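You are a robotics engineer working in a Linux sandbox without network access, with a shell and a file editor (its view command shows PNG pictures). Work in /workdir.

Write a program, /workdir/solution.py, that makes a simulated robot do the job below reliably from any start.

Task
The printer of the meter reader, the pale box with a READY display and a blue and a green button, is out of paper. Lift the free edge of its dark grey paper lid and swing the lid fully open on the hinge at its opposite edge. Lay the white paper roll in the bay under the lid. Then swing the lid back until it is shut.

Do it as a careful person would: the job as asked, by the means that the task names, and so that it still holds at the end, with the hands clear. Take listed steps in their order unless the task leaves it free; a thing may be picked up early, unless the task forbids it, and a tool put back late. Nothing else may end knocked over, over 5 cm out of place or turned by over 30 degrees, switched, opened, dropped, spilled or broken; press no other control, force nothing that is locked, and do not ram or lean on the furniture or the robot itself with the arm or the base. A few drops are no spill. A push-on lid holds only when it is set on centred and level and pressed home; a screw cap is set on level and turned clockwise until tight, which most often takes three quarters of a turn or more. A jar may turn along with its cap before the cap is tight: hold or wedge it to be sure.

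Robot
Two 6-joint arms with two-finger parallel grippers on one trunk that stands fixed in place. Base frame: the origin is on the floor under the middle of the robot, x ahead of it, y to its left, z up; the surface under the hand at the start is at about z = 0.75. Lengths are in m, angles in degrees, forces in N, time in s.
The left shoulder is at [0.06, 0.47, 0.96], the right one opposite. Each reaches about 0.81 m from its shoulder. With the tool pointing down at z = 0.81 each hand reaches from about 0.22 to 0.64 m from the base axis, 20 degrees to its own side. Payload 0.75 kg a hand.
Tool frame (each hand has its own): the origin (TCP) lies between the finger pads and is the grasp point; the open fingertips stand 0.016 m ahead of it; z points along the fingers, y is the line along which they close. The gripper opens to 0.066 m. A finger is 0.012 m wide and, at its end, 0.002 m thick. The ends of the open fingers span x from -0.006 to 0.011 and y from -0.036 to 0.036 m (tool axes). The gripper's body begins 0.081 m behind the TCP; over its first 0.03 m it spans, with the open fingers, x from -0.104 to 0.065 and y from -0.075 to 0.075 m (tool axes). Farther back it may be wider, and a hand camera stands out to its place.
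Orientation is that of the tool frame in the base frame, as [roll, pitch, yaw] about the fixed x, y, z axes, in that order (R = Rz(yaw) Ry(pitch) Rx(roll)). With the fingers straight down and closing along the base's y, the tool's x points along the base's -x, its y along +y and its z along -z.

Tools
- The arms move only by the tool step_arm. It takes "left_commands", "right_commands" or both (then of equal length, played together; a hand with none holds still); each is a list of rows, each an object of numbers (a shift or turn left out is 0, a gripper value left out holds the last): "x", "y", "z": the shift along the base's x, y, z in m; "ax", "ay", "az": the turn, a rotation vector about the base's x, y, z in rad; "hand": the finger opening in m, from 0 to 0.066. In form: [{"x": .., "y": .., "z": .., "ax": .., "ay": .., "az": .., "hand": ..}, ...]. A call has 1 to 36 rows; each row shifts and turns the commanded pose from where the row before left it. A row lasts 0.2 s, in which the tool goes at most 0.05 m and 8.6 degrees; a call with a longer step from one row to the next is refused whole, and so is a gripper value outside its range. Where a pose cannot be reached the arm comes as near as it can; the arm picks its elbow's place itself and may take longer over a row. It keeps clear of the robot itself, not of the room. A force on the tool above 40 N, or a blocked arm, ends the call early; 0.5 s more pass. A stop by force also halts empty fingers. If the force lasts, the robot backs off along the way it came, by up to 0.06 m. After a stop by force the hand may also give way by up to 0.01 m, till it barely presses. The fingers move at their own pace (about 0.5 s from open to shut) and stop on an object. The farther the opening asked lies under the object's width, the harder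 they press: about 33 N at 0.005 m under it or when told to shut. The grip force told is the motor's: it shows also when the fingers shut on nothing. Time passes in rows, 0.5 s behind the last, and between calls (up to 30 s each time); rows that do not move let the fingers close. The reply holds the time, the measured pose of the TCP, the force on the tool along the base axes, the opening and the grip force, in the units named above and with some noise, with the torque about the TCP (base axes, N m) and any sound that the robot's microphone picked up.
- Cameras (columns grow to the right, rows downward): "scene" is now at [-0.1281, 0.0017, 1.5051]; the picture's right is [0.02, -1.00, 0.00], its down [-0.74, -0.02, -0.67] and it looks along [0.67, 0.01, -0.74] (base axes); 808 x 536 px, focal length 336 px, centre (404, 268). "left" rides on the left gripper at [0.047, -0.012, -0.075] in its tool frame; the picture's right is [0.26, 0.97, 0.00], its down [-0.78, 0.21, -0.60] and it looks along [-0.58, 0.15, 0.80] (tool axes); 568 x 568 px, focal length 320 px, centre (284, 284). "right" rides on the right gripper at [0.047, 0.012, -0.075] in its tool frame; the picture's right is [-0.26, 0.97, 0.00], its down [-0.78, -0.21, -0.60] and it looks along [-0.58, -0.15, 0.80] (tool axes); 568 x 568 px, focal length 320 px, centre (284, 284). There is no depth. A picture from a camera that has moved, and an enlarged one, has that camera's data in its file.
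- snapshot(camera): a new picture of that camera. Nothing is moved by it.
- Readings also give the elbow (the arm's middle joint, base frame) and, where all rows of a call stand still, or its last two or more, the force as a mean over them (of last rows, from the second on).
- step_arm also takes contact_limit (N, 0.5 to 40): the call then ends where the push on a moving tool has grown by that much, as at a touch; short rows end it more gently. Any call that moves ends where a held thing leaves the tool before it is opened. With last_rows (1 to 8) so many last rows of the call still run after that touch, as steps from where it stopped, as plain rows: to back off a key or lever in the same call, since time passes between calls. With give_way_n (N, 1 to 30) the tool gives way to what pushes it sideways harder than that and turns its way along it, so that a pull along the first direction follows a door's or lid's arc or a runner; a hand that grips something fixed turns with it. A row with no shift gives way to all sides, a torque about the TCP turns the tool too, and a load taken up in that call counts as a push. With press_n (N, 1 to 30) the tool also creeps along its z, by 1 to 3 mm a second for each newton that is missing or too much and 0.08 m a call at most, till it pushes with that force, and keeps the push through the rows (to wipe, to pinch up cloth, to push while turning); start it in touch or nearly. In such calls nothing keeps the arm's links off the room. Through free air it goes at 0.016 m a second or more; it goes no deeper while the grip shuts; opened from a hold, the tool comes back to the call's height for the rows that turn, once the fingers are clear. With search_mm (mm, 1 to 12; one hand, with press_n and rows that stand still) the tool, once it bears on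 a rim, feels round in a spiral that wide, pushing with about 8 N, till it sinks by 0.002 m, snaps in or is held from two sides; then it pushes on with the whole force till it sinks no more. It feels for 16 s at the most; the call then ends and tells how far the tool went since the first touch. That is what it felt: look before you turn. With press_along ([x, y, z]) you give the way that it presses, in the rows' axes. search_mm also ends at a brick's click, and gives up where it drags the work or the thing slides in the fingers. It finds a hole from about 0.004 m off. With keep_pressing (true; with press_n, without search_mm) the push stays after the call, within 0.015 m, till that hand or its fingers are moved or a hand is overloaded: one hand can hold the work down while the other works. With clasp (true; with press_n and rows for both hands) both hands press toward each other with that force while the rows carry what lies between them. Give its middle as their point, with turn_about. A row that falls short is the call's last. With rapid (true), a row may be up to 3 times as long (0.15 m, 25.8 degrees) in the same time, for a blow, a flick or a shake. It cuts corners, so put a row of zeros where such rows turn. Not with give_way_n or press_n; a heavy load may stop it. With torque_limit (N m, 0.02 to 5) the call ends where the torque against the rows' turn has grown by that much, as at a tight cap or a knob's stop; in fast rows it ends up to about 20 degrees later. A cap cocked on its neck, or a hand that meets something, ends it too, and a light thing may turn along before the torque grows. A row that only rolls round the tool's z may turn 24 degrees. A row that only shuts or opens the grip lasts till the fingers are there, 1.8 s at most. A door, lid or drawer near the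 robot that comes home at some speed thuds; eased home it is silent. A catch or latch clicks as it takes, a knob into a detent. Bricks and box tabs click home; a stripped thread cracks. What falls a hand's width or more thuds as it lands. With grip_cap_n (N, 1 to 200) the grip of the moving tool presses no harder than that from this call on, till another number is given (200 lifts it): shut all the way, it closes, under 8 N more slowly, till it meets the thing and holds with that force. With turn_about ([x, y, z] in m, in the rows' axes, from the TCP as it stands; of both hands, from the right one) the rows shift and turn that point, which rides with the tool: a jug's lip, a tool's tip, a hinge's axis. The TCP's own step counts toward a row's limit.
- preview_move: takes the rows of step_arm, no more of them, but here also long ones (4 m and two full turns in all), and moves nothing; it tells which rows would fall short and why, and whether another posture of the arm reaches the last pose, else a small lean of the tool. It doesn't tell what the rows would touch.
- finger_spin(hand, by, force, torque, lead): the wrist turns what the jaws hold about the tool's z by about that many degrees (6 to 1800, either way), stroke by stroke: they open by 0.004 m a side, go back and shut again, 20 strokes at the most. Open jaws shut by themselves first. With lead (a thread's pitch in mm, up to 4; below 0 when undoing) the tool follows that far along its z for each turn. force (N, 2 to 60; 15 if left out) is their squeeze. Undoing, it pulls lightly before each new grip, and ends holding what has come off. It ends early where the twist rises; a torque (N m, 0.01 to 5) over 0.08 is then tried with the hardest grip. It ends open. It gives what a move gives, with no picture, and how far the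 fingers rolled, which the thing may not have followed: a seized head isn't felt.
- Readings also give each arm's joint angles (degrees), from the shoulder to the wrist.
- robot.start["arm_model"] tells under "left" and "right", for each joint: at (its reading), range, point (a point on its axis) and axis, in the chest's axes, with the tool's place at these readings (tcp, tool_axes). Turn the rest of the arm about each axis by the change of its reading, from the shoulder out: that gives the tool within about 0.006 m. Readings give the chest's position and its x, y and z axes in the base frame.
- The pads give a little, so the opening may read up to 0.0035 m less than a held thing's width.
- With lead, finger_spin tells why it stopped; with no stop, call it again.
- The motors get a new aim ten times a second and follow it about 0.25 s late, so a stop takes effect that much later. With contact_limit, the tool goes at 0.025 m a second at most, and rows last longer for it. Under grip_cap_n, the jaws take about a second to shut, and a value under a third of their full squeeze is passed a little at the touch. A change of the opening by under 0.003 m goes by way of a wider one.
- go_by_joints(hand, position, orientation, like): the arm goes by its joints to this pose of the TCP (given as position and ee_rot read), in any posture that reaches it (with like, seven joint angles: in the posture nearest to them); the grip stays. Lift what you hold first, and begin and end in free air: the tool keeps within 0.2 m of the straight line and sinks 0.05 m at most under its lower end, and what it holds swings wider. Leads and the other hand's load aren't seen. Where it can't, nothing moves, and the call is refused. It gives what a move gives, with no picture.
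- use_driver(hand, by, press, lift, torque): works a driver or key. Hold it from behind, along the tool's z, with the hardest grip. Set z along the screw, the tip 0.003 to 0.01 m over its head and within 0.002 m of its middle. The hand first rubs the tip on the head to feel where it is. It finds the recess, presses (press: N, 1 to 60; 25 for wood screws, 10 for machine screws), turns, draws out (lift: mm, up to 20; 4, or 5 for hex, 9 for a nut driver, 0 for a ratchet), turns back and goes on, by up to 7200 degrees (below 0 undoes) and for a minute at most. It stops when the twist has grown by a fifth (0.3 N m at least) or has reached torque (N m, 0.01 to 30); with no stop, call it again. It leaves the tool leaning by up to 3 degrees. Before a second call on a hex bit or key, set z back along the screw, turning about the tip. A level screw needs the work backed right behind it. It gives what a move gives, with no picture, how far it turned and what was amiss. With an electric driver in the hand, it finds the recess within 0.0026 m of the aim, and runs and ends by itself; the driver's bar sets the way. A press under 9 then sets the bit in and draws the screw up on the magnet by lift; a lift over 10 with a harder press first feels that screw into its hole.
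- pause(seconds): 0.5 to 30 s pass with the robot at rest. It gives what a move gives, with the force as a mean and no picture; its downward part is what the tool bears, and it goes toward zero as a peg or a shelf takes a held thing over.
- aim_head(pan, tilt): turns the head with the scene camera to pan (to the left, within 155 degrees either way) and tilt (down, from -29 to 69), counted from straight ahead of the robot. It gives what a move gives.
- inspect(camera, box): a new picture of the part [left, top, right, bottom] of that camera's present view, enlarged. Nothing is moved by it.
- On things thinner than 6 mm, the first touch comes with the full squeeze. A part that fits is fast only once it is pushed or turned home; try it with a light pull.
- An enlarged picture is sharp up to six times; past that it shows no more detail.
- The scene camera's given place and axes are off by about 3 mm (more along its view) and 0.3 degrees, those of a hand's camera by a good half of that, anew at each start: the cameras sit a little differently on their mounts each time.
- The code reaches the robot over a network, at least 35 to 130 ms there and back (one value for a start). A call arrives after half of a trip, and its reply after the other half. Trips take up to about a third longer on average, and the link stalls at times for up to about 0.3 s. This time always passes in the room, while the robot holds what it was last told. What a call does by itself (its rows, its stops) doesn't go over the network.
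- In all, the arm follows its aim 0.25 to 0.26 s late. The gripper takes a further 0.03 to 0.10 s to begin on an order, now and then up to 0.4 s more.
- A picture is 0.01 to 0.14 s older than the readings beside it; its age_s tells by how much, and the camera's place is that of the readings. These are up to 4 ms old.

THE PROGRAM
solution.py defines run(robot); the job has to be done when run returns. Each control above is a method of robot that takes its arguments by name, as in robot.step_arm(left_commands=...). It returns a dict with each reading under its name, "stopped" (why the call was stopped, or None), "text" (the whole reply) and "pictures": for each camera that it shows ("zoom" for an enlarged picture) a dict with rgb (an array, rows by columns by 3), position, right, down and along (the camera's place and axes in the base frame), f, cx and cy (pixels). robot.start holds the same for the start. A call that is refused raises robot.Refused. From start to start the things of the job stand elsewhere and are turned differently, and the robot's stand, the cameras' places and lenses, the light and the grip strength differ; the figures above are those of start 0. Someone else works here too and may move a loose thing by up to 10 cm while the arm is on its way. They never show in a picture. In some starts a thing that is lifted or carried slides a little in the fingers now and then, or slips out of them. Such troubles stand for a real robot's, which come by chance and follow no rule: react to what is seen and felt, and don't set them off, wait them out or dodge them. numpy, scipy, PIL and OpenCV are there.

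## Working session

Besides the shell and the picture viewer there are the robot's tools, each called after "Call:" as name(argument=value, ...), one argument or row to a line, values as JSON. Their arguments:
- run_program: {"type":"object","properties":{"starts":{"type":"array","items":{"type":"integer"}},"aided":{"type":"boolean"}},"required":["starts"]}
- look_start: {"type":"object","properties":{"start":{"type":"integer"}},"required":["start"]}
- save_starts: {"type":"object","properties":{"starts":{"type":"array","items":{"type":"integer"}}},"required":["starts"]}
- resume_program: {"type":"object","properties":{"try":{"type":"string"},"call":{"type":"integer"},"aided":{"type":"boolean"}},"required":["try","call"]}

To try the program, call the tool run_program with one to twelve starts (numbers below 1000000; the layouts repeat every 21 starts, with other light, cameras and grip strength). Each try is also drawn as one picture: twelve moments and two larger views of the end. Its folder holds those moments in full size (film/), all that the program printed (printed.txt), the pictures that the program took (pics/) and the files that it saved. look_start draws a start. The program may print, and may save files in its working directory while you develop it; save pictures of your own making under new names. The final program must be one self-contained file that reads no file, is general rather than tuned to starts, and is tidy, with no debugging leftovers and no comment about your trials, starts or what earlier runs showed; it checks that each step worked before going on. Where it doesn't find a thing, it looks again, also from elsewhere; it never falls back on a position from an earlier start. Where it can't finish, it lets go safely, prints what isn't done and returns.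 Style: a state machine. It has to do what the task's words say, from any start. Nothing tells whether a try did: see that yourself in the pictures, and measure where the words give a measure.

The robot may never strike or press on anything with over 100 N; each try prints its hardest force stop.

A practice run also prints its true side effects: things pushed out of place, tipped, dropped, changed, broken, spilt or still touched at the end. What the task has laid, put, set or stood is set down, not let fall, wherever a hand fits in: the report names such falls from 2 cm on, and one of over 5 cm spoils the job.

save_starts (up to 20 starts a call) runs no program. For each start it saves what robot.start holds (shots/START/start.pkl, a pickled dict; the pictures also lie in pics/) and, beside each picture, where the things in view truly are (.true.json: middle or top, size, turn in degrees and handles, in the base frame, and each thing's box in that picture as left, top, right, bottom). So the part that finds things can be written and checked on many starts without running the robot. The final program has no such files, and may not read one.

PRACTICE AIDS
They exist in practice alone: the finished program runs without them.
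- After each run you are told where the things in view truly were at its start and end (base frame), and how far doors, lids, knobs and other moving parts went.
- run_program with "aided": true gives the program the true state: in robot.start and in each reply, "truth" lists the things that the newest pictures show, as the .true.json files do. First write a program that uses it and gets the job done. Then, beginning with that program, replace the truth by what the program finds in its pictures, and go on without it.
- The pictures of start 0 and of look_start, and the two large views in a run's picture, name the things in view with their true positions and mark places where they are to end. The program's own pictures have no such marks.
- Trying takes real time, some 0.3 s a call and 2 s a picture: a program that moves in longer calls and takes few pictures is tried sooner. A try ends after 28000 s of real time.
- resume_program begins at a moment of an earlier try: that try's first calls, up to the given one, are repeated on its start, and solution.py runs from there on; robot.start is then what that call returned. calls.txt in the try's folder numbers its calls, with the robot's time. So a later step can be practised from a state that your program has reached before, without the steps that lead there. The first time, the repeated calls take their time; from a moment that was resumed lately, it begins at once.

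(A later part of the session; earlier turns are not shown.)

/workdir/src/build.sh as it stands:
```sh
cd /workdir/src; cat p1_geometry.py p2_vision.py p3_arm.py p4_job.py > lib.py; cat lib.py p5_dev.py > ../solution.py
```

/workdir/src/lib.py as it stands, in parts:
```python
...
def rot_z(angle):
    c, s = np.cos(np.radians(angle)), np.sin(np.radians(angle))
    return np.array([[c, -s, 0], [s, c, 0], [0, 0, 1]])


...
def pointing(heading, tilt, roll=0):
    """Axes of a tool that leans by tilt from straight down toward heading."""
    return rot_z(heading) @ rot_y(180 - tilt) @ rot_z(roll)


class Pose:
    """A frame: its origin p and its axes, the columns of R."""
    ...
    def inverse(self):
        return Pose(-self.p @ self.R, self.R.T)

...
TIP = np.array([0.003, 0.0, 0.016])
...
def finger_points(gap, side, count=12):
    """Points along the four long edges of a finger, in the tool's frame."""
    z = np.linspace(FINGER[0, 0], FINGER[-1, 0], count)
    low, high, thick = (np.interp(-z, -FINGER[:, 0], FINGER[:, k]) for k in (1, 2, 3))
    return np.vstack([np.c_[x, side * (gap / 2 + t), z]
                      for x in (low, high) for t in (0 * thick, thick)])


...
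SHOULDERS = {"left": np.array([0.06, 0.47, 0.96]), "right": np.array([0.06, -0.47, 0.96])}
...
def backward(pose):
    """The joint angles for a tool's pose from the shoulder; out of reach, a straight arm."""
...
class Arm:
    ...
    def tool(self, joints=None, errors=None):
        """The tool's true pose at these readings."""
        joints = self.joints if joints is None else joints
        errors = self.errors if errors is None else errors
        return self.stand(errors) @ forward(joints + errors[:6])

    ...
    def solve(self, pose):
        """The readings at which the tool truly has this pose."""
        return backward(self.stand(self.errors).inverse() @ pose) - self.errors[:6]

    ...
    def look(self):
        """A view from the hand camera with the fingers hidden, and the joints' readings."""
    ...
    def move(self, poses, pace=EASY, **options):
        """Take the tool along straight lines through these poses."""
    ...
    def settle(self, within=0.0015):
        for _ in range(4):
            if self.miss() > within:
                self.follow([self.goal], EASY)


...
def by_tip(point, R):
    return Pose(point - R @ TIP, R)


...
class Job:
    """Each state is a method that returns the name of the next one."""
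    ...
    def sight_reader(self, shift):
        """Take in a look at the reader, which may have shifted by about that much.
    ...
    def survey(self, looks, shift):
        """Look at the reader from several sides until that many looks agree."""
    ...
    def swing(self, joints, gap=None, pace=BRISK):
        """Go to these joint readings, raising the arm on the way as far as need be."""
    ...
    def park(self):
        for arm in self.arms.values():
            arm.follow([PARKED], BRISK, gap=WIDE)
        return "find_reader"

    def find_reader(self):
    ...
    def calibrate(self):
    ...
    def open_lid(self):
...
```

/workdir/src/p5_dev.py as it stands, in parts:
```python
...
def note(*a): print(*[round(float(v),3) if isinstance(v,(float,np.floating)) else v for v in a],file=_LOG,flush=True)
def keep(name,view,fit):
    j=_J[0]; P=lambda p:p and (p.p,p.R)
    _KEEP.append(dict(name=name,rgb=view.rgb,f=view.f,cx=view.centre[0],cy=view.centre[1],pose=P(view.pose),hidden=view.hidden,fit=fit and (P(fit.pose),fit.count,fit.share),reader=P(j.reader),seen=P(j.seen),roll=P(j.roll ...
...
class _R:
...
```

```bash
cd /workdir; cat src/p4_job.py; cat src/p5_dev.py; cat src/dv.py; cat src/x2.py
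```

```text
# --------------------------------------------------------------------- plans

PARKED = np.array([0, -22, 106, 0, 96, 0])
LEAN = 28  # of the fingers along the held roll
GRIP_DEPTH = 0.004  # of the fingertips past the roll's widest part
RELEASE_GAP = 2 * ROLL_RADIUS + 0.003
# Hand camera views of the reader: heading, tilt and roll of the tool.
SURVEY = [(10, 40, 180), (-70, 40, 180), (-30, 25, -90), (20, 25, 0), (-30, 10, 0), (-30, 25, 90)]


def by_tip(point, R):
    return Pose(point - R @ TIP, R)


def on_lid(angle, radius, lift, side=0.0):
    return lid_frame(angle)([-radius, side, lift])


def opening_way(heading, tilt, beyond):
    """Under the tab, up, along the lid's underside to its stop, and back."""
    R = pointing(heading, tilt)
    tips = [(-0.085, 0, 0.041), (-0.053, 0, 0.041), (-0.053, 0, 0.062)]
    tips += [on_lid(a, np.interp(a, [15, 45], [0.092, 0.080]), -0.004)
             for a in np.linspace(15, LID_OPEN + beyond, 13)]
    tips.append(tips[-1] - 0.06 * R[:, 2])
    return [by_tip(np.array(tip), R) for tip in tips]


def shutting_way(heading, tilt, last_heading, last_tilt, beyond):
    """In from the side behind the lid, down on its back, and away."""
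    def at(angle, side):
        share = np.clip(angle / LID_OPEN, 0, 1)
        R = pointing(last_heading + share * (heading - last_heading),
                     last_tilt + share * (tilt - last_tilt))
        return by_tip(on_lid(angle, 0.075 + 0.010 * share, 0.005 + 0.020 * share, side), R)

    way = [at(LID_OPEN, 0.085).shifted([-0.03, 0, 0.015]), at(LID_OPEN, 0.07)]
    way += [at(a, 0.015 + 0.010 * max(a, 0) / LID_OPEN) for a in np.linspace(LID_OPEN, -beyond, 16)]
    return way + [way[-1].shifted([-0.02, 0.02, 0.06])]


def grasp_of(roll, flip, tilt):
    """The tool's pose on a lying roll: leaning along it, and tilted about it."""
    lean = np.radians(LEAN)
    along = np.array([np.cos(lean), 0, np.sin(lean)])
    up = np.cross(along, -Y)
    deepest = np.array([FINGER[0, 1], 0, FINGER[0, 0]])
    middle = deepest + GRIP_DEPTH * up + 0.001 * along
    R = rot_z(bearing(roll.R[:, 0]) + 90 + flip) @ rot_y(-tilt) @ pointing(-90, LEAN, 180)
    return Pose(roll.p - R @ middle, R)


def lean_of(held):
    axis = held.R[:, 0] * np.sign(held.R[0, 0])
    return np.degrees(np.arctan2(axis[2], axis[0]))


def laying_way(held, tilt):
    """Before the housing, over it and down as far as the fingers fit into the bay."""
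    R = rot_y(-tilt) @ pointing(-90, lean_of(held), 180)
    fingers = [finger_points(RELEASE_GAP, side, 100) for side in (-1, 1)]
    points = (np.vstack(fingers + [held(roll_points())]) - held.p) @ R.T
    low, high = np.array(BAY)
    for height in ROLL_RADIUS + np.arange(0.003, 0.0145, 0.0005):
        inside = points[points[:, 2] + height < high[2]]
        if (high - low - np.ptp(inside, axis=0))[:2].min() > 0.004:
            break
    place = np.r_[(low + high - inside.min(0) - inside.max(0))[:2] / 2, height]
    over = high[2] + ROLL_RADIUS + 0.012
    down = rot_y(-0.7 * tilt) @ Z
    middles = [(-0.16, 0, 0.045), (-0.085, 0, over), place + down * (over - height) / down[2],
               place + 0.015 * down, place]
    return [Pose(np.array(middle) - R @ held.p, R) for middle in middles]


# ------------------------------------------------------------- state machine

class Job:
    """Each state is a method that returns the name of the next one."""

    def __init__(self, robot):
        self.robot = robot
        self.arms = {side: Arm(robot, side) for side in SHOULDERS}
        self.arm = self.arms["left"]
        self.scene = None    # the scene camera's present view
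        self.seen = None     # the reader's pose according to that camera
        self.reader = None   # its pose according to the arm
        self.doubt = None    # covariance of the arm's errors and the reader's pose
        self.roll = None     # the roll's pose where it lies
        self.held = None     # its pose in the tool's frame while it is held
        self.lid = 0.0
        self.opened = self.laid = self.shut = False
        self.visits = Counter()

    # Looking with the scene camera

    def turn_head(self, pan, tilt):
        self.robot.aim_head(pan=float(pan), tilt=float(tilt))
        self.scene = View(self.robot.snapshot(camera="scene")["pictures"]["scene"])

    def zoom(self, point, radius):
        """An enlarged view that takes in the radius about the point."""
        def box():
            depth = self.scene.pose.inverse()(point)[2]
            half = radius * self.scene.f / depth * self.scene.size / self.scene.size[1]
            return self.scene.project(point) + np.array([-half, half])

        if not self.scene.shows(box()).all():
            ray = point - self.scene.pose.p
            self.turn_head(bearing(ray), min(65, -bearing([np.hypot(*ray[:2]), ray[2]])))
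        edges = np.clip(box(), 0, self.scene.size).ravel()
        reply = self.robot.inspect(camera="scene", box=[int(v) for v in edges])
        return View(reply["pictures"]["zoom"])

    def view_reader(self, guess):
        view = self.zoom(guess([-0.01, 0.09, 0.045]), 0.165)
        return view, fit_standing_reader(view, guess)

    def check_lid(self):
        """Take the arm out of sight and measure the lid's angle; None where that fails."""
        self.swing(PARKED)
        view, reader = self.view_reader(self.seen)
        if reader is None:
            return None
        self.seen = reader
        self.lid, score = lid_angle(view, reader)
        note('lid', self.lid, score)
        return self.lid if score > 0.35 else None

    # Looking with the hand camera

    def sight_reader(self, shift):
        """Take in a look at the reader, which may have shifted by about that much.

        Returns True if the look agrees with what was known, False if it shows that
        the reader has moved, and None if it shows nothing that can be trusted.
        """
        view, joints = self.arm.look()
        if self.held:
            view.hide((self.arm.tool(joints) @ self.held)(roll_points()), 10)
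        fit = fit_near_reader(view, self.reader)
        keep('reader', view, fit)
        if fit is None:
            return None
        noise = fit.covariance + np.diag([0.0005] * 3 + [0.002] * 3) ** 2
        whiten = np.linalg.inv(np.linalg.cholesky(noise))
        before = np.r_[self.arm.errors, self.reader.p, bearing(self.reader.R[:, 0])]
        for agrees, shift in ((True, shift), (False, 0.1)):
            drift = np.r_[np.zeros(11), shift, shift, 0.0002, 250 * shift]
            root = np.linalg.cholesky(self.doubt + np.diag(drift) ** 2)

            def misfit(u):
                x = before + root @ u
                expected = self.arm.camera(joints, x[:11]).inverse() @ Pose(x[11:14], rot_z(x[14]))
                gap = expected @ fit.pose.inverse()
                return np.r_[u, whiten @ np.r_[gap(PIVOT) - PIVOT, turn_vector(gap.R)]]

            best = least_squares(misfit, np.zeros(len(before)))
            note('sight', fit.count, fit.share, best.cost, (root @ best.x)[11:14] * 1e3)
            if best.cost < 12:
                x = before + root @ best.x
                self.doubt = root @ np.linalg.inv(best.jac.T @ best.jac) @ root.T
                self.arm.errors, self.reader = x[:11], Pose(x[11:14], rot_z(x[14]))
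                if self.arm.gap > WIDE - 0.001:
                    self.fingers.append(self.arm.find_fingers(view))
                return agrees
        return None

    def survey(self, looks, shift):
        """Look at the reader from several sides until that many looks agree."""
        agreed = 0
        for angles in SURVEY:
            R = pointing(*angles)
            camera = Pose(R=R) @ self.arm.mount
            pose = self.reader @ Pose([-0.03, 0.10, 0] - 0.22 * camera.R[:, 2] - camera.p, R)
            if self.arm.room([pose]) < 3:
                continue
            self.swing(self.arm.solve(pose), gap=WIDE)
            agrees = self.sight_reader(0.0002 if agreed else shift)
            if agrees is not None:
                agreed = agreed + 1 if agrees else 1
                looks = looks if agrees else max(looks, 2)
            if agreed >= looks:
                return True
        return False

    def sight_held_roll(self):
        """Measure how the roll sits in the fingers; False if it isn't there."""
        if not 0.030 < self.arm.gap < 0.048:
            return False
        view, joints = self.arm.look()
        tool = self.arm.tool(joints)
        fit = fit_roll(view, tool @ self.held, [0.003, 0.002, 0.003, 0.1, 0.05])
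        keep('held', view, fit)
        if fit and fit.share > 0.45:
            self.held = tool.inverse() @ fit.pose
        note('held', fit and (fit.count, fit.share), self.held.p * 1e3, lean_of(self.held), self.arm.gap)
        return True

    # Moving

    def clearance(self, pose, gap):
        """The least distance of the hand and what it holds from what is known to be there."""
        points = hand_points(gap)
        if self.held:
            points = np.vstack([points, self.held(roll_points())])
        points = pose(points)
        near = [box_distance(points, DECK)]
        if self.reader is None:
            return min(near + [points[:, 2].min() - TABLE_Z])
        local = self.reader.inverse()(points)
        near += [box_distance(local, box) for box in (BODY, KEYS, HOUSING)]
        near += [box_distance(lid_frame(self.lid).inverse()(local), box) for box in (PLATE, TAB)]
        return min(near + [local[:, 2].min() - BODY[0][2]])

    def swing(self, joints, gap=None, pace=BRISK):
        """Go to these joint readings, raising the arm on the way as far as need be."""
        start, share = self.arm.joints, np.linspace(0, 1, 25)[:, None]
        width = max(self.arm.gap, gap or 0)

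        def least(path):
            return min(self.clearance(self.arm.tool(q), width) for q in path)

        wanted = min(0.025, least([start, joints]) - 0.002)
        for lift in range(0, 31, 3):
            path = start + (joints - start) * np.clip((share - 0.1) / 0.8, 0, 1)
            path[:, 1] -= lift * np.minimum(1, 6 * np.minimum(share, 1 - share))[:, 0]
            if least(path) >= wanted:
                break
        corners_of_path = path[[0, 2, 4, 12, 20, 22, 24]] if lift else [joints]
        self.arm.follow(corners_of_path, pace, gap=gap)

    def easiest(self, ways, enough=6):
        """The first of these ways about the reader that leaves the joints enough room."""
        ways = [[self.reader @ pose for pose in way] for way in ways]
        return max(ways, key=lambda way: min(enough, self.arm.room(way)))

    # States

    def park(self):
        for arm in self.arms.values():
            arm.follow([PARKED], BRISK, gap=WIDE)
        return "find_reader"

    def find_reader(self):
        for pan in (10, 45, -35, 80, -70):
            self.turn_head(pan, 48)
            for _, guess in list(button_pairs(self.scene, TABLE_Z - BODY[0][2])):
                _, self.seen = self.view_reader(guess)
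                if self.seen:
                    return "calibrate"
        return "find_reader"

    def calibrate(self):
        self.reader = Pose(self.seen.p, rot_z(bearing(self.seen.R[:, 0])))
        self.doubt = np.diag([1, 0.7, 0.7, 3, 3, 5, 0.5, 0.5, 0.2, 0.2, 0.2,
                              0.015, 0.015, 0.005, 1.5]) ** 2
        self.fingers = []
        if not self.survey(4, 0.001):
            return "find_reader"
        shifts = [x for x in self.fingers if x is not None]
        note('fingers', np.array(shifts) * 1e3)
        note('cal', self.arm.errors, self.reader.p, self.seen.p)
        return "open_lid"

    def open_lid(self):
        beyond = 1.5 * self.visits["open_lid"]
        way = self.easiest([opening_way(*angles, beyond) for angles in (
            (-10, 70), (-15, 70), (-8, 62), (0, 60), (15, 60), (25, 60))])
        self.swing(self.arm.solve(way[0].shifted(0.02 * Z)), gap=0.0)
        self.arm.move(way[:1])
        self.arm.settle()
        self.arm.move(way[1:2], SLOW)
        note('hook', (self.reader.inverse() @ self.arm.tool())(TIP) * 1e3)
        self.arm.move(way[2:-3], 0.01)
        self.arm.move(way[-3:-1], SLOW, touching=True)
        note('top', (lid_frame(LID_OPEN).inverse() @ self.reader.inverse() @ self.arm.tool())(TIP) * 1e3)
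        self.lid = LID_OPEN
        self.arm.move(way[-1:])
        angle = self.check_lid()
        self.opened = angle is not None and angle > LID_OPEN - 3
        return "find_roll" if self.opened else "open_lid"

    def find_roll(self):
        self.roll = truth_roll(self)
        return "grasp"

    def grasp(self):
        def plan():
            options = []
            for flip in (0, 180):
                for tilt in (0, -10, 10, -20, 20):
                    pose = grasp_of(self.roll, flip, tilt)
                    way = [pose.shifted(-d * pose.R[:, 2]) for d in (0.09, 0.04, 0)]
                    free = min(self.clearance(p, WIDE) for p in way)
                    options.append((min(self.arm.room(way), 12) + 1000 * min(free, 0.012)
                                    - 0.02 * abs(tilt), way))
            return max(options, key=lambda option: option[0])[1]

        way = plan()
        self.swing(self.arm.solve(way[0]), gap=WIDE)
        for k in (1, 2):
            view, _ = self.arm.look()
            fit = fit_roll(view, self.roll, [0.005, 0.005, 0.002, 0.01, 0.1])
            keep('roll', view, fit)
            if fit and fit.share > .5:
                note('roll', fit.count, fit.share, (fit.pose.p - self.roll.p) * 1e3)
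                self.roll = fit.pose
            way = plan()
            self.arm.move(way[k - 1:k + 1][-1:], EASY if k == 1 else SLOW)
            self.arm.settle()
        self.arm.grip(0.0)
        self.held = self.arm.tool().inverse() @ self.roll
        note('grip', self.held.p * 1e3, self.arm.gap)
        self.arm.move([self.arm.tool().shifted(0.03 * Z)])
        return "lay" if self.sight_held_roll() else "find_roll"

    def lay(self):
        def plan():
            return self.easiest([laying_way(self.held, tilt) for tilt in range(18, 37, 2)], 3)

        self.swing(self.arm.solve(plan()[0]), pace=0.02)
        self.sight_reader(0.002)
        self.arm.move(plan()[1:3])
        self.sight_held_roll()
        self.sight_reader(0.002)
        way = plan()
        self.arm.move(way[3:4], 0.01)
        self.arm.settle()
        self.arm.move(way[4:], 0.004, touching=True)
        note('lay', (self.reader.inverse() @ self.arm.tool() @ self.held).p * 1e3, (self.reader.inverse() @ way[4] @ self.held).p * 1e3, self.arm.joints)
        probe(self)
        self.arm.grip(RELEASE_GAP)
        self.held = None
        self.arm.move([way[3], way[2].shifted(0.02 * Z)], SLOW, touching=True)
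        keep('bay', self.arm.look()[0], None)
        self.laid = True
        self.check_lid()
        return "shut_lid"

    def shut_lid(self):
        self.survey(1, 0.003)
        beyond = 3 * self.visits["shut_lid"]
        way = self.easiest([shutting_way(*angles, beyond) for angles in (
            (-55, 72, -45, 45), (-52, 76, -45, 45), (-65, 55, -60, 35), (-75, 45, -75, 30),
            (-60, 35, -45, 25))])
        self.swing(self.arm.solve(way[0]), gap=0.0)
        self.arm.move(way[1:2], 0.01)
        self.arm.move(way[2:-3], 0.01)
        self.arm.move(way[-3:-1], SLOW, touching=True)
        note('down', (self.reader.inverse() @ self.arm.tool())(TIP) * 1e3)
        self.lid = 0
        self.arm.move(way[-1:])
        angle = self.check_lid()
        self.shut = angle is not None and angle < 1
        return None if self.shut else "shut_lid"


def run(robot):
    job = Job(robot)
    state = "park"
    while state and job.visits[state] < 3:
        job.visits[state] += 1
        note('STATE', state)
        state = getattr(job, state)()


import pickle as _pk, traceback as _tb
np.set_printoptions(precision=2, suppress=True, linewidth=170)
_LOG=open('log.txt','w'); _KEEP=[]; _J=[]; _T={}
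def note(*a): print(*[round(float(v),3) if isinstance(v,(float,np.floating)) else v for v in a],file=_LOG,flush=True)
def keep(name,view,fit):
    j=_J[0]; P=lambda p:p and (p.p,p.R)
    _KEEP.append(dict(name=name,rgb=view.rgb,f=view.f,cx=view.centre[0],cy=view.centre[1],pose=P(view.pose),hidden=view.hidden,fit=fit and (P(fit.pose),fit.count,fit.share),reader=P(j.reader),seen=P(j.seen),roll=P(j.roll),held=P(j.held),tool=P(j.arm.tool()),truth=dict(_T)))
def truth_roll(j):
    j.turn_head(0,55); t=_T['printer paper roll']; r=Pose(t['centre'],rot_z(t['yaw']))
    keep('scene',j.scene,None); keep('rollzoom',j.zoom(r.p,.09),None)
    return r
def probe(j): pass
class _R:
    def __init__(s,r): s.r=r; s.start=r.start; s.Refused=r.Refused; s.n=0; s.grab(r.start)
    def grab(s,o):
        for t in o.get('truth') or []:
            if isinstance(t,dict): _T[t['name']]=t
    def __getattr__(s,n):
        def f(**k):
            s.n+=1; o=getattr(s.r,n)(**k); s.grab(o); s.last=o
            if n=='step_arm':
                side='left' if 'left_commands' in k else 'right'
                extra=[l for l in o['text'].split('\n') if any(w in l for w in('sound','hear','short'))]
                note('   #%d'%s.n,side[0],len(k[side+'_commands']),'t',o['time_s'],'F',o[side+'_wrist_force'],'gap',o[side+'_finger_gap'],o['stopped'] or '',extra or '')
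            return o
        return f
_init=Job.__init__
def _i(s,r): _J.append(s); _init(s,r)
Job.__init__=_i
_vr=Job.view_reader
def _v(s,g):
    v,r=_vr(s,g); keep('zoom',v,r and Fit(0,r,0,0,0)); note('truth lid',(_T.get('paper lid') or {}).get('now')); return v,r
Job.view_reader=_v
_fo=Arm.follow
def _f(s,*a,**k):
    _fo(s,*a,**k); note('      miss',(forward(s.joints).p-forward(s.goal).p)*1e3,'a',s.joints.round().astype(int).tolist(),'mid',s.lead.mean(0).round(1).tolist(),'half',((s.lead[1]-s.lead[0])/2).round(1).tolist())
Arm.follow=_f
_run=run
def run(robot):
    try: _run(_R(robot))
    except Exception: print(_tb.format_exc()[-600:])
    _pk.dump(_KEEP,open('keep.pkl','wb'))
exec(open('/workdir/src/lib.py').read())
import pickle,glob,sys
from PIL import Image
np.set_printoptions(precision=2,suppress=True,linewidth=170)
def PP(t): return Pose(*t) if t else None
def kept(run):
    out=[]
    for k in pickle.load(open(glob.glob(f'/workdir/runs/{run}')[0]+'/keep.pkl','rb')):
        v=View(k,PP(k['pose'])); v.hidden=k['hidden']; k['view']=v
        for n in('reader','seen','roll','held','tool'): k[n]=PP(k[n])
        out.append(k)
    return out
def dots(im,px,col=(255,0,0),r=1):
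    for p in px:
        if np.abs(p).max()<5000: cv2.circle(im,tuple(int(x*16-8) for x in p),r*16,col,-1,cv2.LINE_AA,4)
def shade(v):
    im=v.rgb.copy(); c,_=cv2.findContours(v.hidden,cv2.RETR_LIST,cv2.CHAIN_APPROX_NONE); cv2.drawContours(im,c,-1,(0,160,255),1); return im
def mosaic(ims,cols,h,f='/workdir/pics/a.png'):
    ims=[cv2.resize(i,(int(i.shape[1]*h/i.shape[0]),h),interpolation=cv2.INTER_AREA) for i in ims]
    rows=[np.hstack(ims[i:i+cols]) for i in range(0,len(ims),cols)]; w=max(r.shape[1] for r in rows)
    Image.fromarray(np.vstack([np.pad(r,((0,0),(0,w-r.shape[1]),(0,0))) for r in rows])).save(f)
def run(robot):
    r=_R(robot); j=Job(r); j.visits['open_lid']=1
    j.park(); j.find_reader(); j.calibrate(); j.open_lid(); arm=j.arm
    arm.mount_shift=np.median([x for x in j.fingers if x is not None],0); j.survey(3,.004)
    h=grasp_of(Pose((0,0,0),rot_z(90)),0,0).inverse()@Pose((0,0,0),rot_z(90))
    out=[]
    for th,x,y in ((26,4,-6),(26,10,-6),(26,15,-6),(26,15,-18),(26,12,6),(16,10,-6),(16,14,-6)):
        R=rot_y(-th)@pointing(-90,28,180); P=lambda z:j.reader@Pose(np.array([x,y,z])*1e-3-R@h.p,R)
        if not out: j.swing(arm.solve(P(90)),gap=.042)
        arm.move([P(80)]); arm.move([P(62)],.005); arm.settle(.001)
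        for z in range(57,10,-3):
            arm.move([P(z)],.003,touching=z<54); c=(j.reader.inverse()@arm.tool()@h).p*1e3; note('   z',z,c)
            if c[2]-z>4: break
        T=j.reader.inverse()@arm.tool(); q=[]
        for side in(-1,1):
            F=T(finger_points(.042,side,200)); F=F[F[:,2]<.052]; q.append((np.r_[F.min(0)[:2],F.max(0)[:2]]*1e3).round(1) if len(F) else None)
        out.append(1); print((th,x,y),'stop',c,'fingers xmin ymin xmax ymax',*q)
        arm.move([P(80)],.01,touching=True)
        if th==26 and y==-18: keep('bay',arm.look()[0],None)
    j.lid=105; j.survey(1,.004)
    _pk.dump(_KEEP,open('keep.pkl','wb'))
```

View /workdir/start0/pics/000_scene.png

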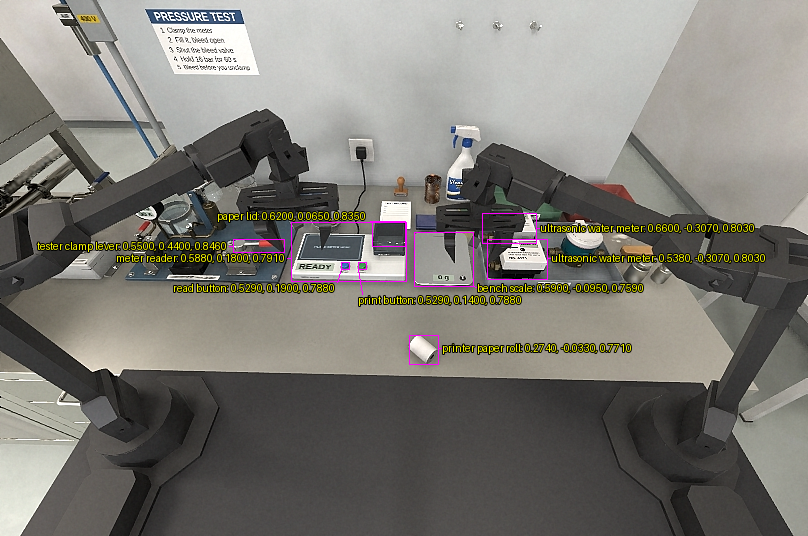

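```bash
cd /workdir; ls runs; ls runs/009_start0 runs/009_start0/film; cat runs/009_start0/log.txt | cut -c1-220; cat shots/0/pics/*scene*.true.json | head -c 3500
```

```text
003_start0
004_start0
005_start0
005_start1
005_start2
006_start3
007_start0
008_start0
008_start1
008_start4
008_start8
009_start0
009_start4
010_start0
010_start1
010_start2
010_start3
010_start4
011_start19
runs/009_start0:
calls.txt
film
film.png
keep.pkl
log.txt
pics
printed.txt
solution.py

runs/009_start0/film:
00_0s.png
01_5s.png
02_13s.png
03_21s.png
04_35s.png
05_41s.png
06_57s.png
07_58s.png
08_70s.png
09_75s.png
10_88s.png
11_89s.png
STATE park
   #1 l 9 t 2.4 F [11.9, -0.9, 9.0] gap 0.066  
      miss [-1.21 -1.9   3.81] a [0, -22, 105, -1, 97, 0] droop [0.2, -0.1, -0.6, 0.0, 0.6, 0.0]
   #2 r 12 t 5.5 F [12.8, 0.4, 6.4] gap 0.066  
      miss [0.99 1.   8.61] a [0, -22, 104, 1, 97, 0] droop [-0.4, 0.2, -1.5, 0.0, 1.1, -0.2]
STATE find_reader
truth lid -0.0
STATE calibrate
   #6 l 27 t 13.2 F [-16.1, 11.8, 1.5] gap 0.066  
      miss [ -6.79   0.19 -17.62] a [-38, 37, 75, 38, 49, 111] droop [-0.0, 1.3, -0.7, -0.9, 1.6, 0.8]
sight 211 0.995 1.506 [ 0.28  1.87 -1.11]
   #8 l 36 t 21.5 F [-14.4, 5.8, 1.6] gap 0.066  
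   #9 l 15 t 25.1 F [-24.6, 7.6, -0.9] gap 0.066  
      miss [ 0.94  6.12 -4.26] a [-19, 42, 63, -35, 52, -106] droop [-0.2, 0.7, 0.5, 0.0, 0.4, -0.1]
sight 228 0.991 3.774 [-1.13 -0.4  -5.1 ]
   #11 l 11 t 28.2 F [17.4, -15.3, -2.9] gap 0.066  
      miss [ 1.22  0.36 -2.39] a [-39, 37, 74, 7, 43, -95] droop [-0.4, 0.8, 1.0, 0.7, -0.4, -1.0]
sight 256 0.981 1.494 [ 0.47 -0.56 -0.28]
   #13 l 7 t 30.6 F [-14.7, 16.8, 2.4] gap 0.066  
      miss [1.12 0.85 0.23] a [-48, 44, 69, 27, 59, -72] droop [0.0, 0.7, 1.0, 0.3, -0.6, -0.6]
sight 150 1.0 2.737 [-0.08  0.61  0.85]
fingers [[ 0.06 -0.19 -2.29]
 [ 0.18 -0.34 -2.14]
 [-0.14  0.05 -1.29]
 [ 0.4  -0.51 -2.83]]
cal [ 0.    0.16 -0.13 -0.47  1.14 -8.47 -0.11  0.04  0.    0.1  -0.01] [0.62 0.06 0.78] [0.62 0.06 0.78]
STATE open_lid
   #15 l 15 t 34.5 F [2.4, -3.7, 3.9] gap 0.0  
      miss [-2.58 -0.18  2.76] a [-54, 44, 92, 114, 43, -129] droop [-0.1, 0.1, 2.0, 1.1, -0.5, -1.2]
   #16 l 3 t 35.8 F [-10.4, 11.5, 7.8] gap 0.0  
      miss [3.32 0.41 0.79] a [-53, 48, 90, 115, 44, -131] droop [0.1, 0.4, 1.5, 1.4, -0.2, -1.1]
   #17 l 2 t 36.8 F [10.4, -14.2, -11.9] gap 0.0  
      miss [-0.48 -1.29 -1.21] a [-53, 48, 91, 115, 43, -131] droop [0.1, 0.6, 1.4, 1.7, -0.3, -1.3]
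   #18 l 2 t 37.9 F [8.8, -12.2, -11.1] gap 0.0  
      miss [ 1.42  0.81 -0.71] a [-53, 48, 91, 114, 43, -131] droop [0.3, 0.7, 1.4, 1.8, -0.4, -1.5]
   #19 l 2 t 38.9 F [10.3, -11.8, -10.9] gap 0.0  
      miss [-0.78 -0.29  0.19] a [-54, 47, 91, 114, 43, -130] droop [0.2, 0.6, 1.4, 1.7, -0.4, -1.3]
   #20 l 7 t 41.0 F [-14.2, 12.5, 7.6] gap 0.0  
      miss [-1.23  0.5   0.78] a [-50, 50, 85, 114, 40, -128] droop [0.1, 0.3, 1.8, 1.6, -0.4, -1.3]
hook [-54.25   0.5   41.74]
   #21 l 26 t 47.0 F [-12.9, 9.1, 4.5] gap 0.0  
      miss [-0.51 -1.53 -2.45] a [-43, 51, 61, 88, 28, -91] droop [0.2, 0.5, 1.9, 1.7, -0.9, -1.6]
   #22 l 8 t 49.3 F [-26.8, 19.0, 7.5] gap 0.0  
      miss [-1.16 -1.3  -0.84] a [-41, 55, 53, 82, 28, -84] droop [0.2, 0.5, 1.9, 1.7, -0.9, -1.6]
top [-78.96  -1.45  -2.8 ]
   #23 l 9 t 51.7 F [19.0, -15.5, -6.9] gap 0.0  
      miss [-0.03 -1.69 -0.87] a [-44, 43, 73, 94, 30, -99] droop [0.2, 0.6, 1.8, 1.8, -1.3, -1.8]
   #24 l 21 t 56.6 F [11.8, -1.3, 7.0] gap 0.0  
      miss [-2.21 -3.1  16.31] a [1, -23, 104, -3, 98, 3] droop [1.5, -0.3, 0.3, 0.9, -0.1, -0.9]
truth lid 105.0
lid 102.8 0.893
STATE find_roll
STATE grasp
   #29 l 17 t 62.6 F [-11.8, 15.9, 0.9] gap 0.066  
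      miss [-17.29  -6.23  -8.34] a [-54, 38, 78, -30, 62, -78] droop [0.0, 0.2, 0.9, 1.1, -0.7, -0.9]
   #31 l 3 t 64.0 F [-10.4, 15.8, 4.0] gap 0.066  
      miss [-4.05 -0.92 -3.7 ] a [-55, 43, 77, -32, 57, -77] droop [-0.4, 0.6, 0.9, 1.2, -0.6, -0.8]
   #32 l 2 t 65.1 F [13.4, -17.4, -6.6] gap 0.066  
      miss [0.55 0.18 0.3 ] a [-55, 42, 78, -32, 57, -77] droop [-0.4, 0.3, 1.3, 1.1, -0.6, -0.8]
   #34 l 8 t 67.6 F [-9.4, 16.6, 4.0] gap 0.066  
      miss [ 0.47 -1.27  0.9 ] a [-57, 47, 76, -33, 53, -77] droop [-0.4, 0.3, 1.3, 1.0, -0.8, -0.8]
   #35 l 2 t 68.6 F [3.3, -4.4, 2.5] gap 0.066  
      miss [-1.03  0.33 -1.3 ] a [-57, 47, 76, -33, 53, -77] droop [-0.4, 0.3, 1.6, 0.9, -1.0, -0.8]
   #36 l 2 t 69.6 F [-11.9, 17.5, 4.1] gap 0.066  
      miss [1.67 0.53 1.1 ] a [-56, 47, 76, -33, 54, -77] droop [-0.2, 0.3, 1.5, 0.8, -0.9, -0.7]
   #37 l 2 t 70.7 F [4.0, -2.9, 3.2] gap 0.066  
      miss [-2.03 -0.27 -1.9 ] a [-57, 47, 76, -33, 53, -77] droop [-0.5, 0.3, 1.9, 0.8, -1.3, -0.5]
   #38 l 2 t 71.7 F [-6.0, 8.0, 2.6] gap 0.066  
      miss [-0.13  1.23 -1.5 ] a [-57, 47, 76, -33, 53, -77] droop [-0.5, 0.3, 2.1, 0.9, -1.4, -0.6]
   #39 l 1 t 73.3 F [-7.9, 11.1, 2.2] gap 0.041  
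grip [ 3.39 -0.37 14.03] 0.041
   #40 l 4 t 74.7 F [-0.3, 1.1, -9.7] gap 0.041  
      miss [ 2.87 -0.47  3.57] a [-56, 43, 75, -32, 57, -79] droop [-0.5, 0.1, 1.7, 0.9, -1.1, -0.6]
held (np.int64(25), np.float64(0.423728813559322)) [ 3.39 -0.37 14.03] 27.943 0.041
STATE lay
   #42 l 11 t 77.8 F [15.2, -13.1, -8.4] gap 0.041  
      miss [ 1.98  1.07 -2.12] a [-43, 33, 95, -19, 19, -103] droop [-0.4, 0.6, 0.8, 1.8, -0.3, -1.5]
   #44 l 20 t 82.7 F [-29.0, 18.2, -1.4] gap 0.041  
      miss [-0.93  1.68 -4.08] a [-32, 55, 44, -17, 48, -100] droop [-0.3, 0.6, 1.5, 1.6, -0.5, -1.3]
held (np.int64(56), np.float64(1.0)) [ 5.69  0.88 19.1 ] 27.925 0.041
sight 92 0.911 1.124 [-0.51 -0.43 -0.02]
   #47 l 4 t 84.5 F [-32.2, 18.2, 1.3] gap 0.041  
      miss [ 0.16 -0.23  0.44] a [-31, 62, 37, -18, 50, -99] droop [-0.3, 0.5, 1.7, 1.4, -0.7, -1.0]
   #48 l 4 t 85.9 F [-20.9, 11.6, 7.2] gap 0.041  
      miss [ 0.49 -1.34  7.49] a [-31, 63, 36, -18, 49, -100] droop [-0.3, 0.5, 1.7, 1.4, -0.7, -1.0]
lay [13.64 -7.73 36.71] [12.87 -6.18 29.  ] [-31.19  63.39  36.03 -18.42  48.86 -99.56]
   #49 l 1 t 87.3 F [-6.1, 4.3, 7.9] gap 0.045  
   #50 l 14 t 88.5 F [-25.3, 13.2, -0.3] gap 0.045 stopped in row 3 (left hand): the force on the tool passed its limit at 40 N (the readings are from after the stop); the commanded pose is now the measured one 
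{"time_s": 0.0, "things": [{"name": "paper lid", "centre": [0.62, 0.065, 0.835], "handles": [[0.569, 0.065, 0.835]], "moves": "turns", "axis": [0.0, 1.0, 0.0], "pivot": [0.67, 0.18, 0.835], "now": -0.0, "shut_open": [0.0, 105.0], "box": [372, 221, 405, 246]}, {"name": "printer paper roll", "centre": [0.274, -0.033, 0.771], "size": [0.057, 0.042, 0.042], "yaw": -132.0, "tilt": 0, "foot_top_z": [0.75, 0.792], "box": [409, 335, 438, 364]}, {"name": "bench scale tare button", "centre": [0.504, -0.15, 0.769], "handles": [[0.504, -0.15, 0.771]], "moves": "slides", "axis": [0.0, 0.0, -1.0], "now": -0.0, "shut_open": [0.0, 0.002]}, {"name": "ultrasonic water meter", "centre": [0.538, -0.307, 0.803], "size": [0.162, 0.09, 0.098], "yaw": -90.0, "tilt": 0, "foot_top_z": [0.754, 0.852], "box": [487, 239, 547, 279]}, {"name": "bench scale", "centre": [0.59, -0.095, 0.759], "size": [0.17, 0.22, 0.018], "yaw": -90.0, "tilt": 0, "foot_top_z": [0.75, 0.768], "box": [414, 232, 473, 286]}, {"name": "read button", "centre": [0.529, 0.19, 0.788], "handles": [[0.529, 0.19, 0.793]], "moves": "slides", "axis": [0.0, 0.0, -1.0], "now": -0.0, "shut_open": [0.0, 0.004], "box": [341, 262, 349, 269]}, {"name": "print button", "centre": [0.529, 0.14, 0.788], "handles": [[0.529, 0.14, 0.793]], "moves": "slides", "axis": [0.0, 0.0, -1.0], "now": -0.0, "shut_open": [0.0, 0.004], "box": [358, 262, 366, 269]}, {"name": "tester clamp lever", "centre": [0.55, 0.44, 0.846], "handles": [[0.55, 0.39, 0.852]], "moves": "turns", "axis": [0.0, 0.0, 1.0], "pivot": [0.55, 0.485, 0.83], "now": 0.0, "shut_open": [0.0, 90.0], "box": [233, 239, 284, 252]}, {"name": "meter reader", "centre": [0.588, 0.18, 0.791], "size": [0.33, 0.175, 0.082], "yaw": -90.0, "tilt": 0, "foot_top_z": [0.75, 0.832], "box": [291, 222, 406, 281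]}, {"name": "ultrasonic water meter", "centre": [0.66, -0.307, 0.803], "size": [0.162, 0.09, 0.098], "yaw": -90.0, "tilt": 0, "foot_top_z": [0.754, 0.852], "box": [482, 213, 536, 243]}]}
```

View /workdir/runs/011_start19/film.png

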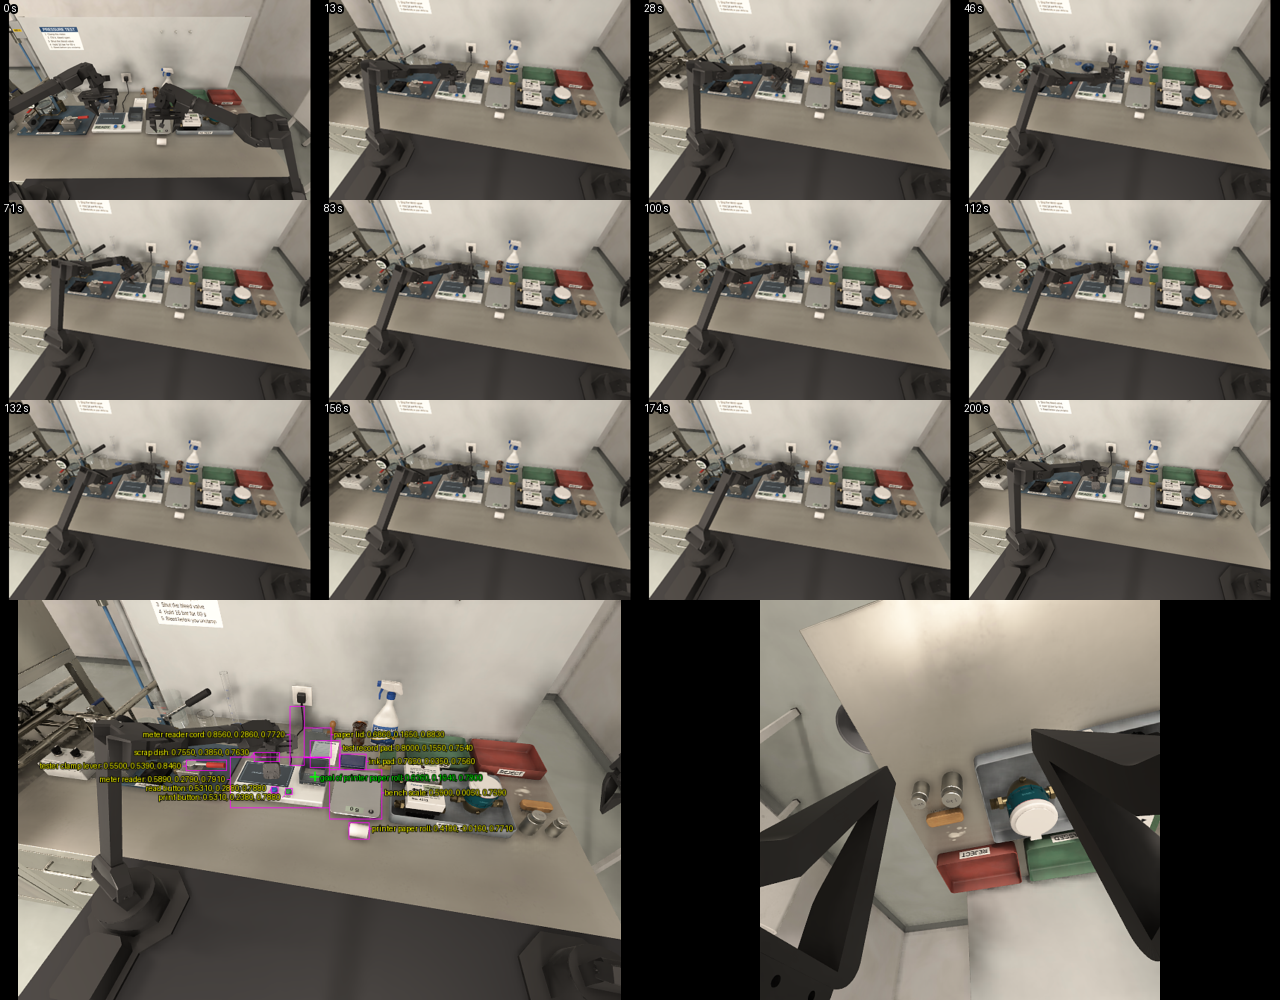

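```bash
cd /workdir; cat runs/011_start19/printed.txt; grep -n "   z" -A0 runs/011_start19/log.txt | cut -c1-60 | head -80; ls runs/011_start19/film runs/011_start19/pics
```

```text
(26, 4, -6) stop [ 7.01 -6.62 48.09] fingers xmin ymin xmax ymax None [-33.8 -14.3 -10.   15.6]
(26, 10, -6) stop [11.41 -7.07 45.13] fingers xmin ymin xmax ymax [31.6 -6.2 33.3 -5.5] [-32.7 -14.5  -5.5  19.1]
(26, 15, -6) stop [16.75 -6.2  40.56] fingers xmin ymin xmax ymax [ 34.5 -13.5  38.7   0.2] [-33.4 -14.   -0.3  24.8]
(26, 15, -18) stop [ 15.92 -17.94  40.49] fingers xmin ymin xmax ymax [ 33.6 -25.4  37.9 -11.4] [-33.8 -25.6  -1.2  12.8]
(26, 12, 6) stop [14.    4.83 47.27] fingers xmin ymin xmax ymax None [-27.8  -3.   -3.   27.9]
(16, 10, -6) stop [11.48 -7.04 37.47] fingers xmin ymin xmax ymax [ 29.1 -14.6  36.    4.6] [-30.9 -14.6  -7.5  18.9]
(16, 14, -6) stop [15.84 -6.98 61.77] fingers xmin ymin xmax ymax None [-4.8 -5.9 -3.1 -5.6]
66:   z 57 [ 4.4  -6.01 58.16]
--
69:   z 54 [ 3.56 -6.79 53.41]
--
72:   z 51 [ 3.94 -4.93 49.21]
--
75:   z 48 [ 4.36 -5.37 48.78]
--
78:   z 45 [ 5.35 -6.12 48.59]
--
81:   z 42 [ 7.01 -6.62 48.09]
--
94:   z 57 [ 9.9  -5.91 55.68]
--
97:   z 54 [10.81 -5.66 55.48]
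--
100:   z 51 [ 9.79 -5.88 51.77]
--
103:   z 48 [ 8.99 -5.79 48.6 ]
--
106:   z 45 [10.16 -6.42 45.37]
--
109:   z 42 [10.93 -6.31 44.8 ]
--
112:   z 39 [11.41 -7.07 45.13]
--
129:   z 57 [14.7  -5.98 56.94]
--
132:   z 54 [14.22 -5.68 53.29]
--
135:   z 51 [15.01 -5.36 50.67]
--
138:   z 48 [16.38 -5.65 49.91]
--
141:   z 45 [16.02 -5.62 46.07]
--
144:   z 42 [15.5  -5.34 42.73]
--
147:   z 39 [16.01 -6.15 41.81]
--
150:   z 36 [16.75 -6.2  40.56]
--
167:   z 57 [ 15.67 -17.35  55.85]
--
170:   z 54 [ 15.13 -18.25  53.93]
--
173:   z 51 [ 14.53 -16.75  49.34]
--
176:   z 48 [ 14.06 -17.48  46.49]
--
179:   z 45 [ 13.39 -17.26  45.27]
--
182:   z 42 [ 14.61 -17.96  42.26]
--
185:   z 39 [ 15.1  -17.73  41.05]
--
188:   z 36 [ 15.92 -17.94  40.49]
--
205:   z 57 [13.13  5.73 60.27]
--
208:   z 54 [12.89  5.98 54.6 ]
--
211:   z 51 [12.72  6.05 51.16]
--
214:   z 48 [12.26  6.29 47.71]
--
217:   z 45 [12.73  5.77 47.54]
--
220:   z 42 [14.    4.83 47.27]
--
231:   z 57 [10.22 -6.81 58.67]
--
234:   z 54 [10.08 -6.79 55.39]
--
237:   z 51 [ 8.81 -5.78 49.08]
--
240:   z 48 [11.64 -7.16 51.7 ]
--
243:   z 45 [ 9.11 -6.56 45.07]
--
runs/011_start19/film:
00_0s.png
01_13s.png
02_28s.png
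03_46s.png
04_71s.png
05_83s.png
06_100s.png
07_112s.png
08_132s.png
09_156s.png
10_174s.png
11_200s.png

runs/011_start19/pics:
000_left.json
000_left.png
000_right.json
000_right.png
000_scene.json
000_scene.png
005_scene.json
005_scene.png
006_zoom.json
006_zoom.png
009_left.json
009_left.png
013_left.json
013_left.png
016_left.json
016_left.png
018_left.json
018_left.png
032_zoom.json
032_zoom.png
035_left.json
035_left.png
039_left.json
039_left.png
042_left.json
042_left.png
106_left.json
106_left.png
149_left.json
149_left.png
```

```bash
cd /workdir/src; sed -i 's/^BAY = .*/BAY = (-0.040, -0.040, 0.0), (0.040, 0.040, 0.052)/' p1_geometry.py; sh build.sh; cat > t5.py <<'E'
from dv import *
S=Pose(SHOULDERS['left'])
for name,rd in (('main',Pose((.623,.065,.78))),('19',Pose((.623,.165,.78))),('13',Pose((.394,.486,.78),rot_z(45)))):
  print(name)
  for th in (0,15,30,40,45,50,55,60):
    print(th,*[backward(S.inverse()@rd@by_tip(np.array([.008,0,z]),pointing(0,th,r))).round().astype(int) for r in(0,180) for z in (.04,.1)])
E
python3 t5.py
cat > x3.py <<'E'
def run(robot):
    r=_R(robot); j=Job(r); j.visits['open_lid']=1
    j.park(); j.find_reader(); j.calibrate(); j.open_lid(); arm=j.arm
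    arm.mount_shift=np.median([x for x in j.fingers if x is not None],0); j.survey(3,.004)
    last=None
    for th,ro,gap,x in ((48,180,57,12),(48,180,62,12),(48,180,50,12),(48,180,30,0),(42,180,57,12),(55,180,57,12),(48,0,57,12)):
        R=pointing(0,th,ro); P=lambda z:j.reader@by_tip(np.array([x,0,z])*1e-3,R)
        if ro!=last:
            j.swing(arm.solve(P(90)),gap=gap/1e3); last=ro
        try:
            arm.move([P(75)],gap=gap/1e3); j.sight_reader(.002); arm.move([P(62)],.005); arm.settle(.001)
            for z in range(56,10,-3):
                arm.move([P(z)],.003,touching=z<54); c=(j.reader.inverse()@arm.tool())(TIP)*1e3; note('   z',z,c)
                if c[2]-z>5: break
        except Interrupted as e: print('stop',str(e)[:40])
        T=j.reader.inverse()@arm.tool(); q=[]
        for side in(-1,1):
            F=T(finger_points(arm.gap,side,200)); F=F[F[:,2]<.052]; q.append((np.r_[F.min(0)[:2],F.max(0)[:2]]*1e3).round(1) if len(F) else None)
        print((th,ro,gap,x),'tip',c,arm.gap,*q)
        keep('bay',arm.look()[0],None)
        for k in range(3):
            try: arm.move([P(80)],.01,touching=True); break
            except Interrupted as e: print('stop up')
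    j.lid=105; j.survey(1,.004)
    _pk.dump(_KEEP,open('keep.pkl','wb'))
E
cat lib.py p5_dev.py x3.py > ../solution.py
```

```text
main
0 [-35  73  11   0  96 -35] [-35  68  11   0 101 -35] [-35  72  11   0  96 145] [-35  68  11   0 101 145]
15 [-38  73  11   9  84 -38] [-38  68  11   9  89 -37] [-38  73  11   9  84 142] [-38  68  11   9  89 143]
30 [-41  74  11  20  72 -43] [-41  69  11  20  77 -42] [-41  74  11  20  72 136] [-41  69  11  20  77 138]
40 [-43  65  34  33  55 -56] [-43  63  27  30  62 -50] [-43  64  37  33  53 123] [-43  61  32  31  60 128]
45 [-44  62  42  41  48 -65] [-44  58  39  37  54 -58] [-44  61  44  42  47 114] [-44  57  42  38  53 120]
50 [-45  60  48  51  44 -74] [-45  55  46  46  49 -67] [-45  60  50  52  43 104] [-45  55  48  47  48 111]
55 [-46  59  53  62  42 -85] [-46  54  52  56  45 -77] [-46  59  54  63  41  93] [-46  54  53  57  44 102]
60 [-46  59  56  73  41 -96] [-46  53  56  67  43 -87] [-47  60  57  74  41  83] [-47  53  57  68  43  91]
19
0 [-28  72  11   0  97 -28] [-28  67  11   0 102 -28] [-28  72  11   0  97 152] [-28  67  11   0 102 152]
15 [-30  69  17   8  81 -31] [-30  67  11   8  89 -30] [-31  64  27   8  76 148] [-31  67  11   8  89 150]
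30 [-33  51  57  22  48 -44] [-33  47  53  19  56 -41] [-34  50  59  22  47 135] [-34  46  55  20  55 138]
40 [-35  47  69  39  36 -61] [-35  42  66  33  42 -54] [-35  47  70  40  35 117] [-35  42  68  34  41 124]
45 [-36  46  73  51  32 -74] [-36  41  71  43  37 -64] [-36  46  75  53  32 104] [-36  40  73  45  37 114]
50 [-37  46  77  66  30 -89] [-37  40  76  56  34 -76] [-37  46  78  68  30  89] [-37  40  77  57  33 102]
55 [ -38   46   80   81   30 -104] [-38  40  79  70  32 -90] [-38  46  81  83  30  74] [-38  40  81  71  32  88]
60 [ -38   47   83   95   33 -117] [ -38   40   83   84   33 -104] [-39  47  83  96  33  61] [-39  40  83  85  33  74]
13
0 [  4  12 121   0  47 -41] [  4   5 116   0  58 -41] [  3  12 122   0  47 138] [  3   4 117   0  58 138]
15 [ -3   8 130  20  34 -64] [ -3  -1 126  15  46 -58] [ -4   7 131  20  34 115] [ -4  -1 126  16  46 121]
30 [ -11    7  137   56   30 -104] [-11  -3 134  41  39 -86] [-12   7 138  57  30  74] [-12  -3 135  42  39  92]
40 [ -17    9  141   78   36 -131] [ -17   -3  139   61   41 -109] [-18   9 142  79  36  47] [-18  -2 139  61  41  69]
45 [ -20   11  143   86   40 -141] [ -20   -2  141   70   43 -120] [-21  11 143  86  40  37] [-21  -1 141  70  43  58]
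50 [ -23   13  144   92   45 -150] [ -23    0  142   77   47 -129] [-24  14 144  92  46  28] [-24   1 143  78  47  49]
55 [ -25   17  145   96   51 -157] [ -25    3  144   84   51 -138] [-26  18 145  96  51  21] [-26   4 144  84  51  40]
60 [ -28   20  145   98   57 -163] [ -28    6  145   89   56 -146] [-28  21 145  99  57  15] [-28   7 145  89  56  33]
```

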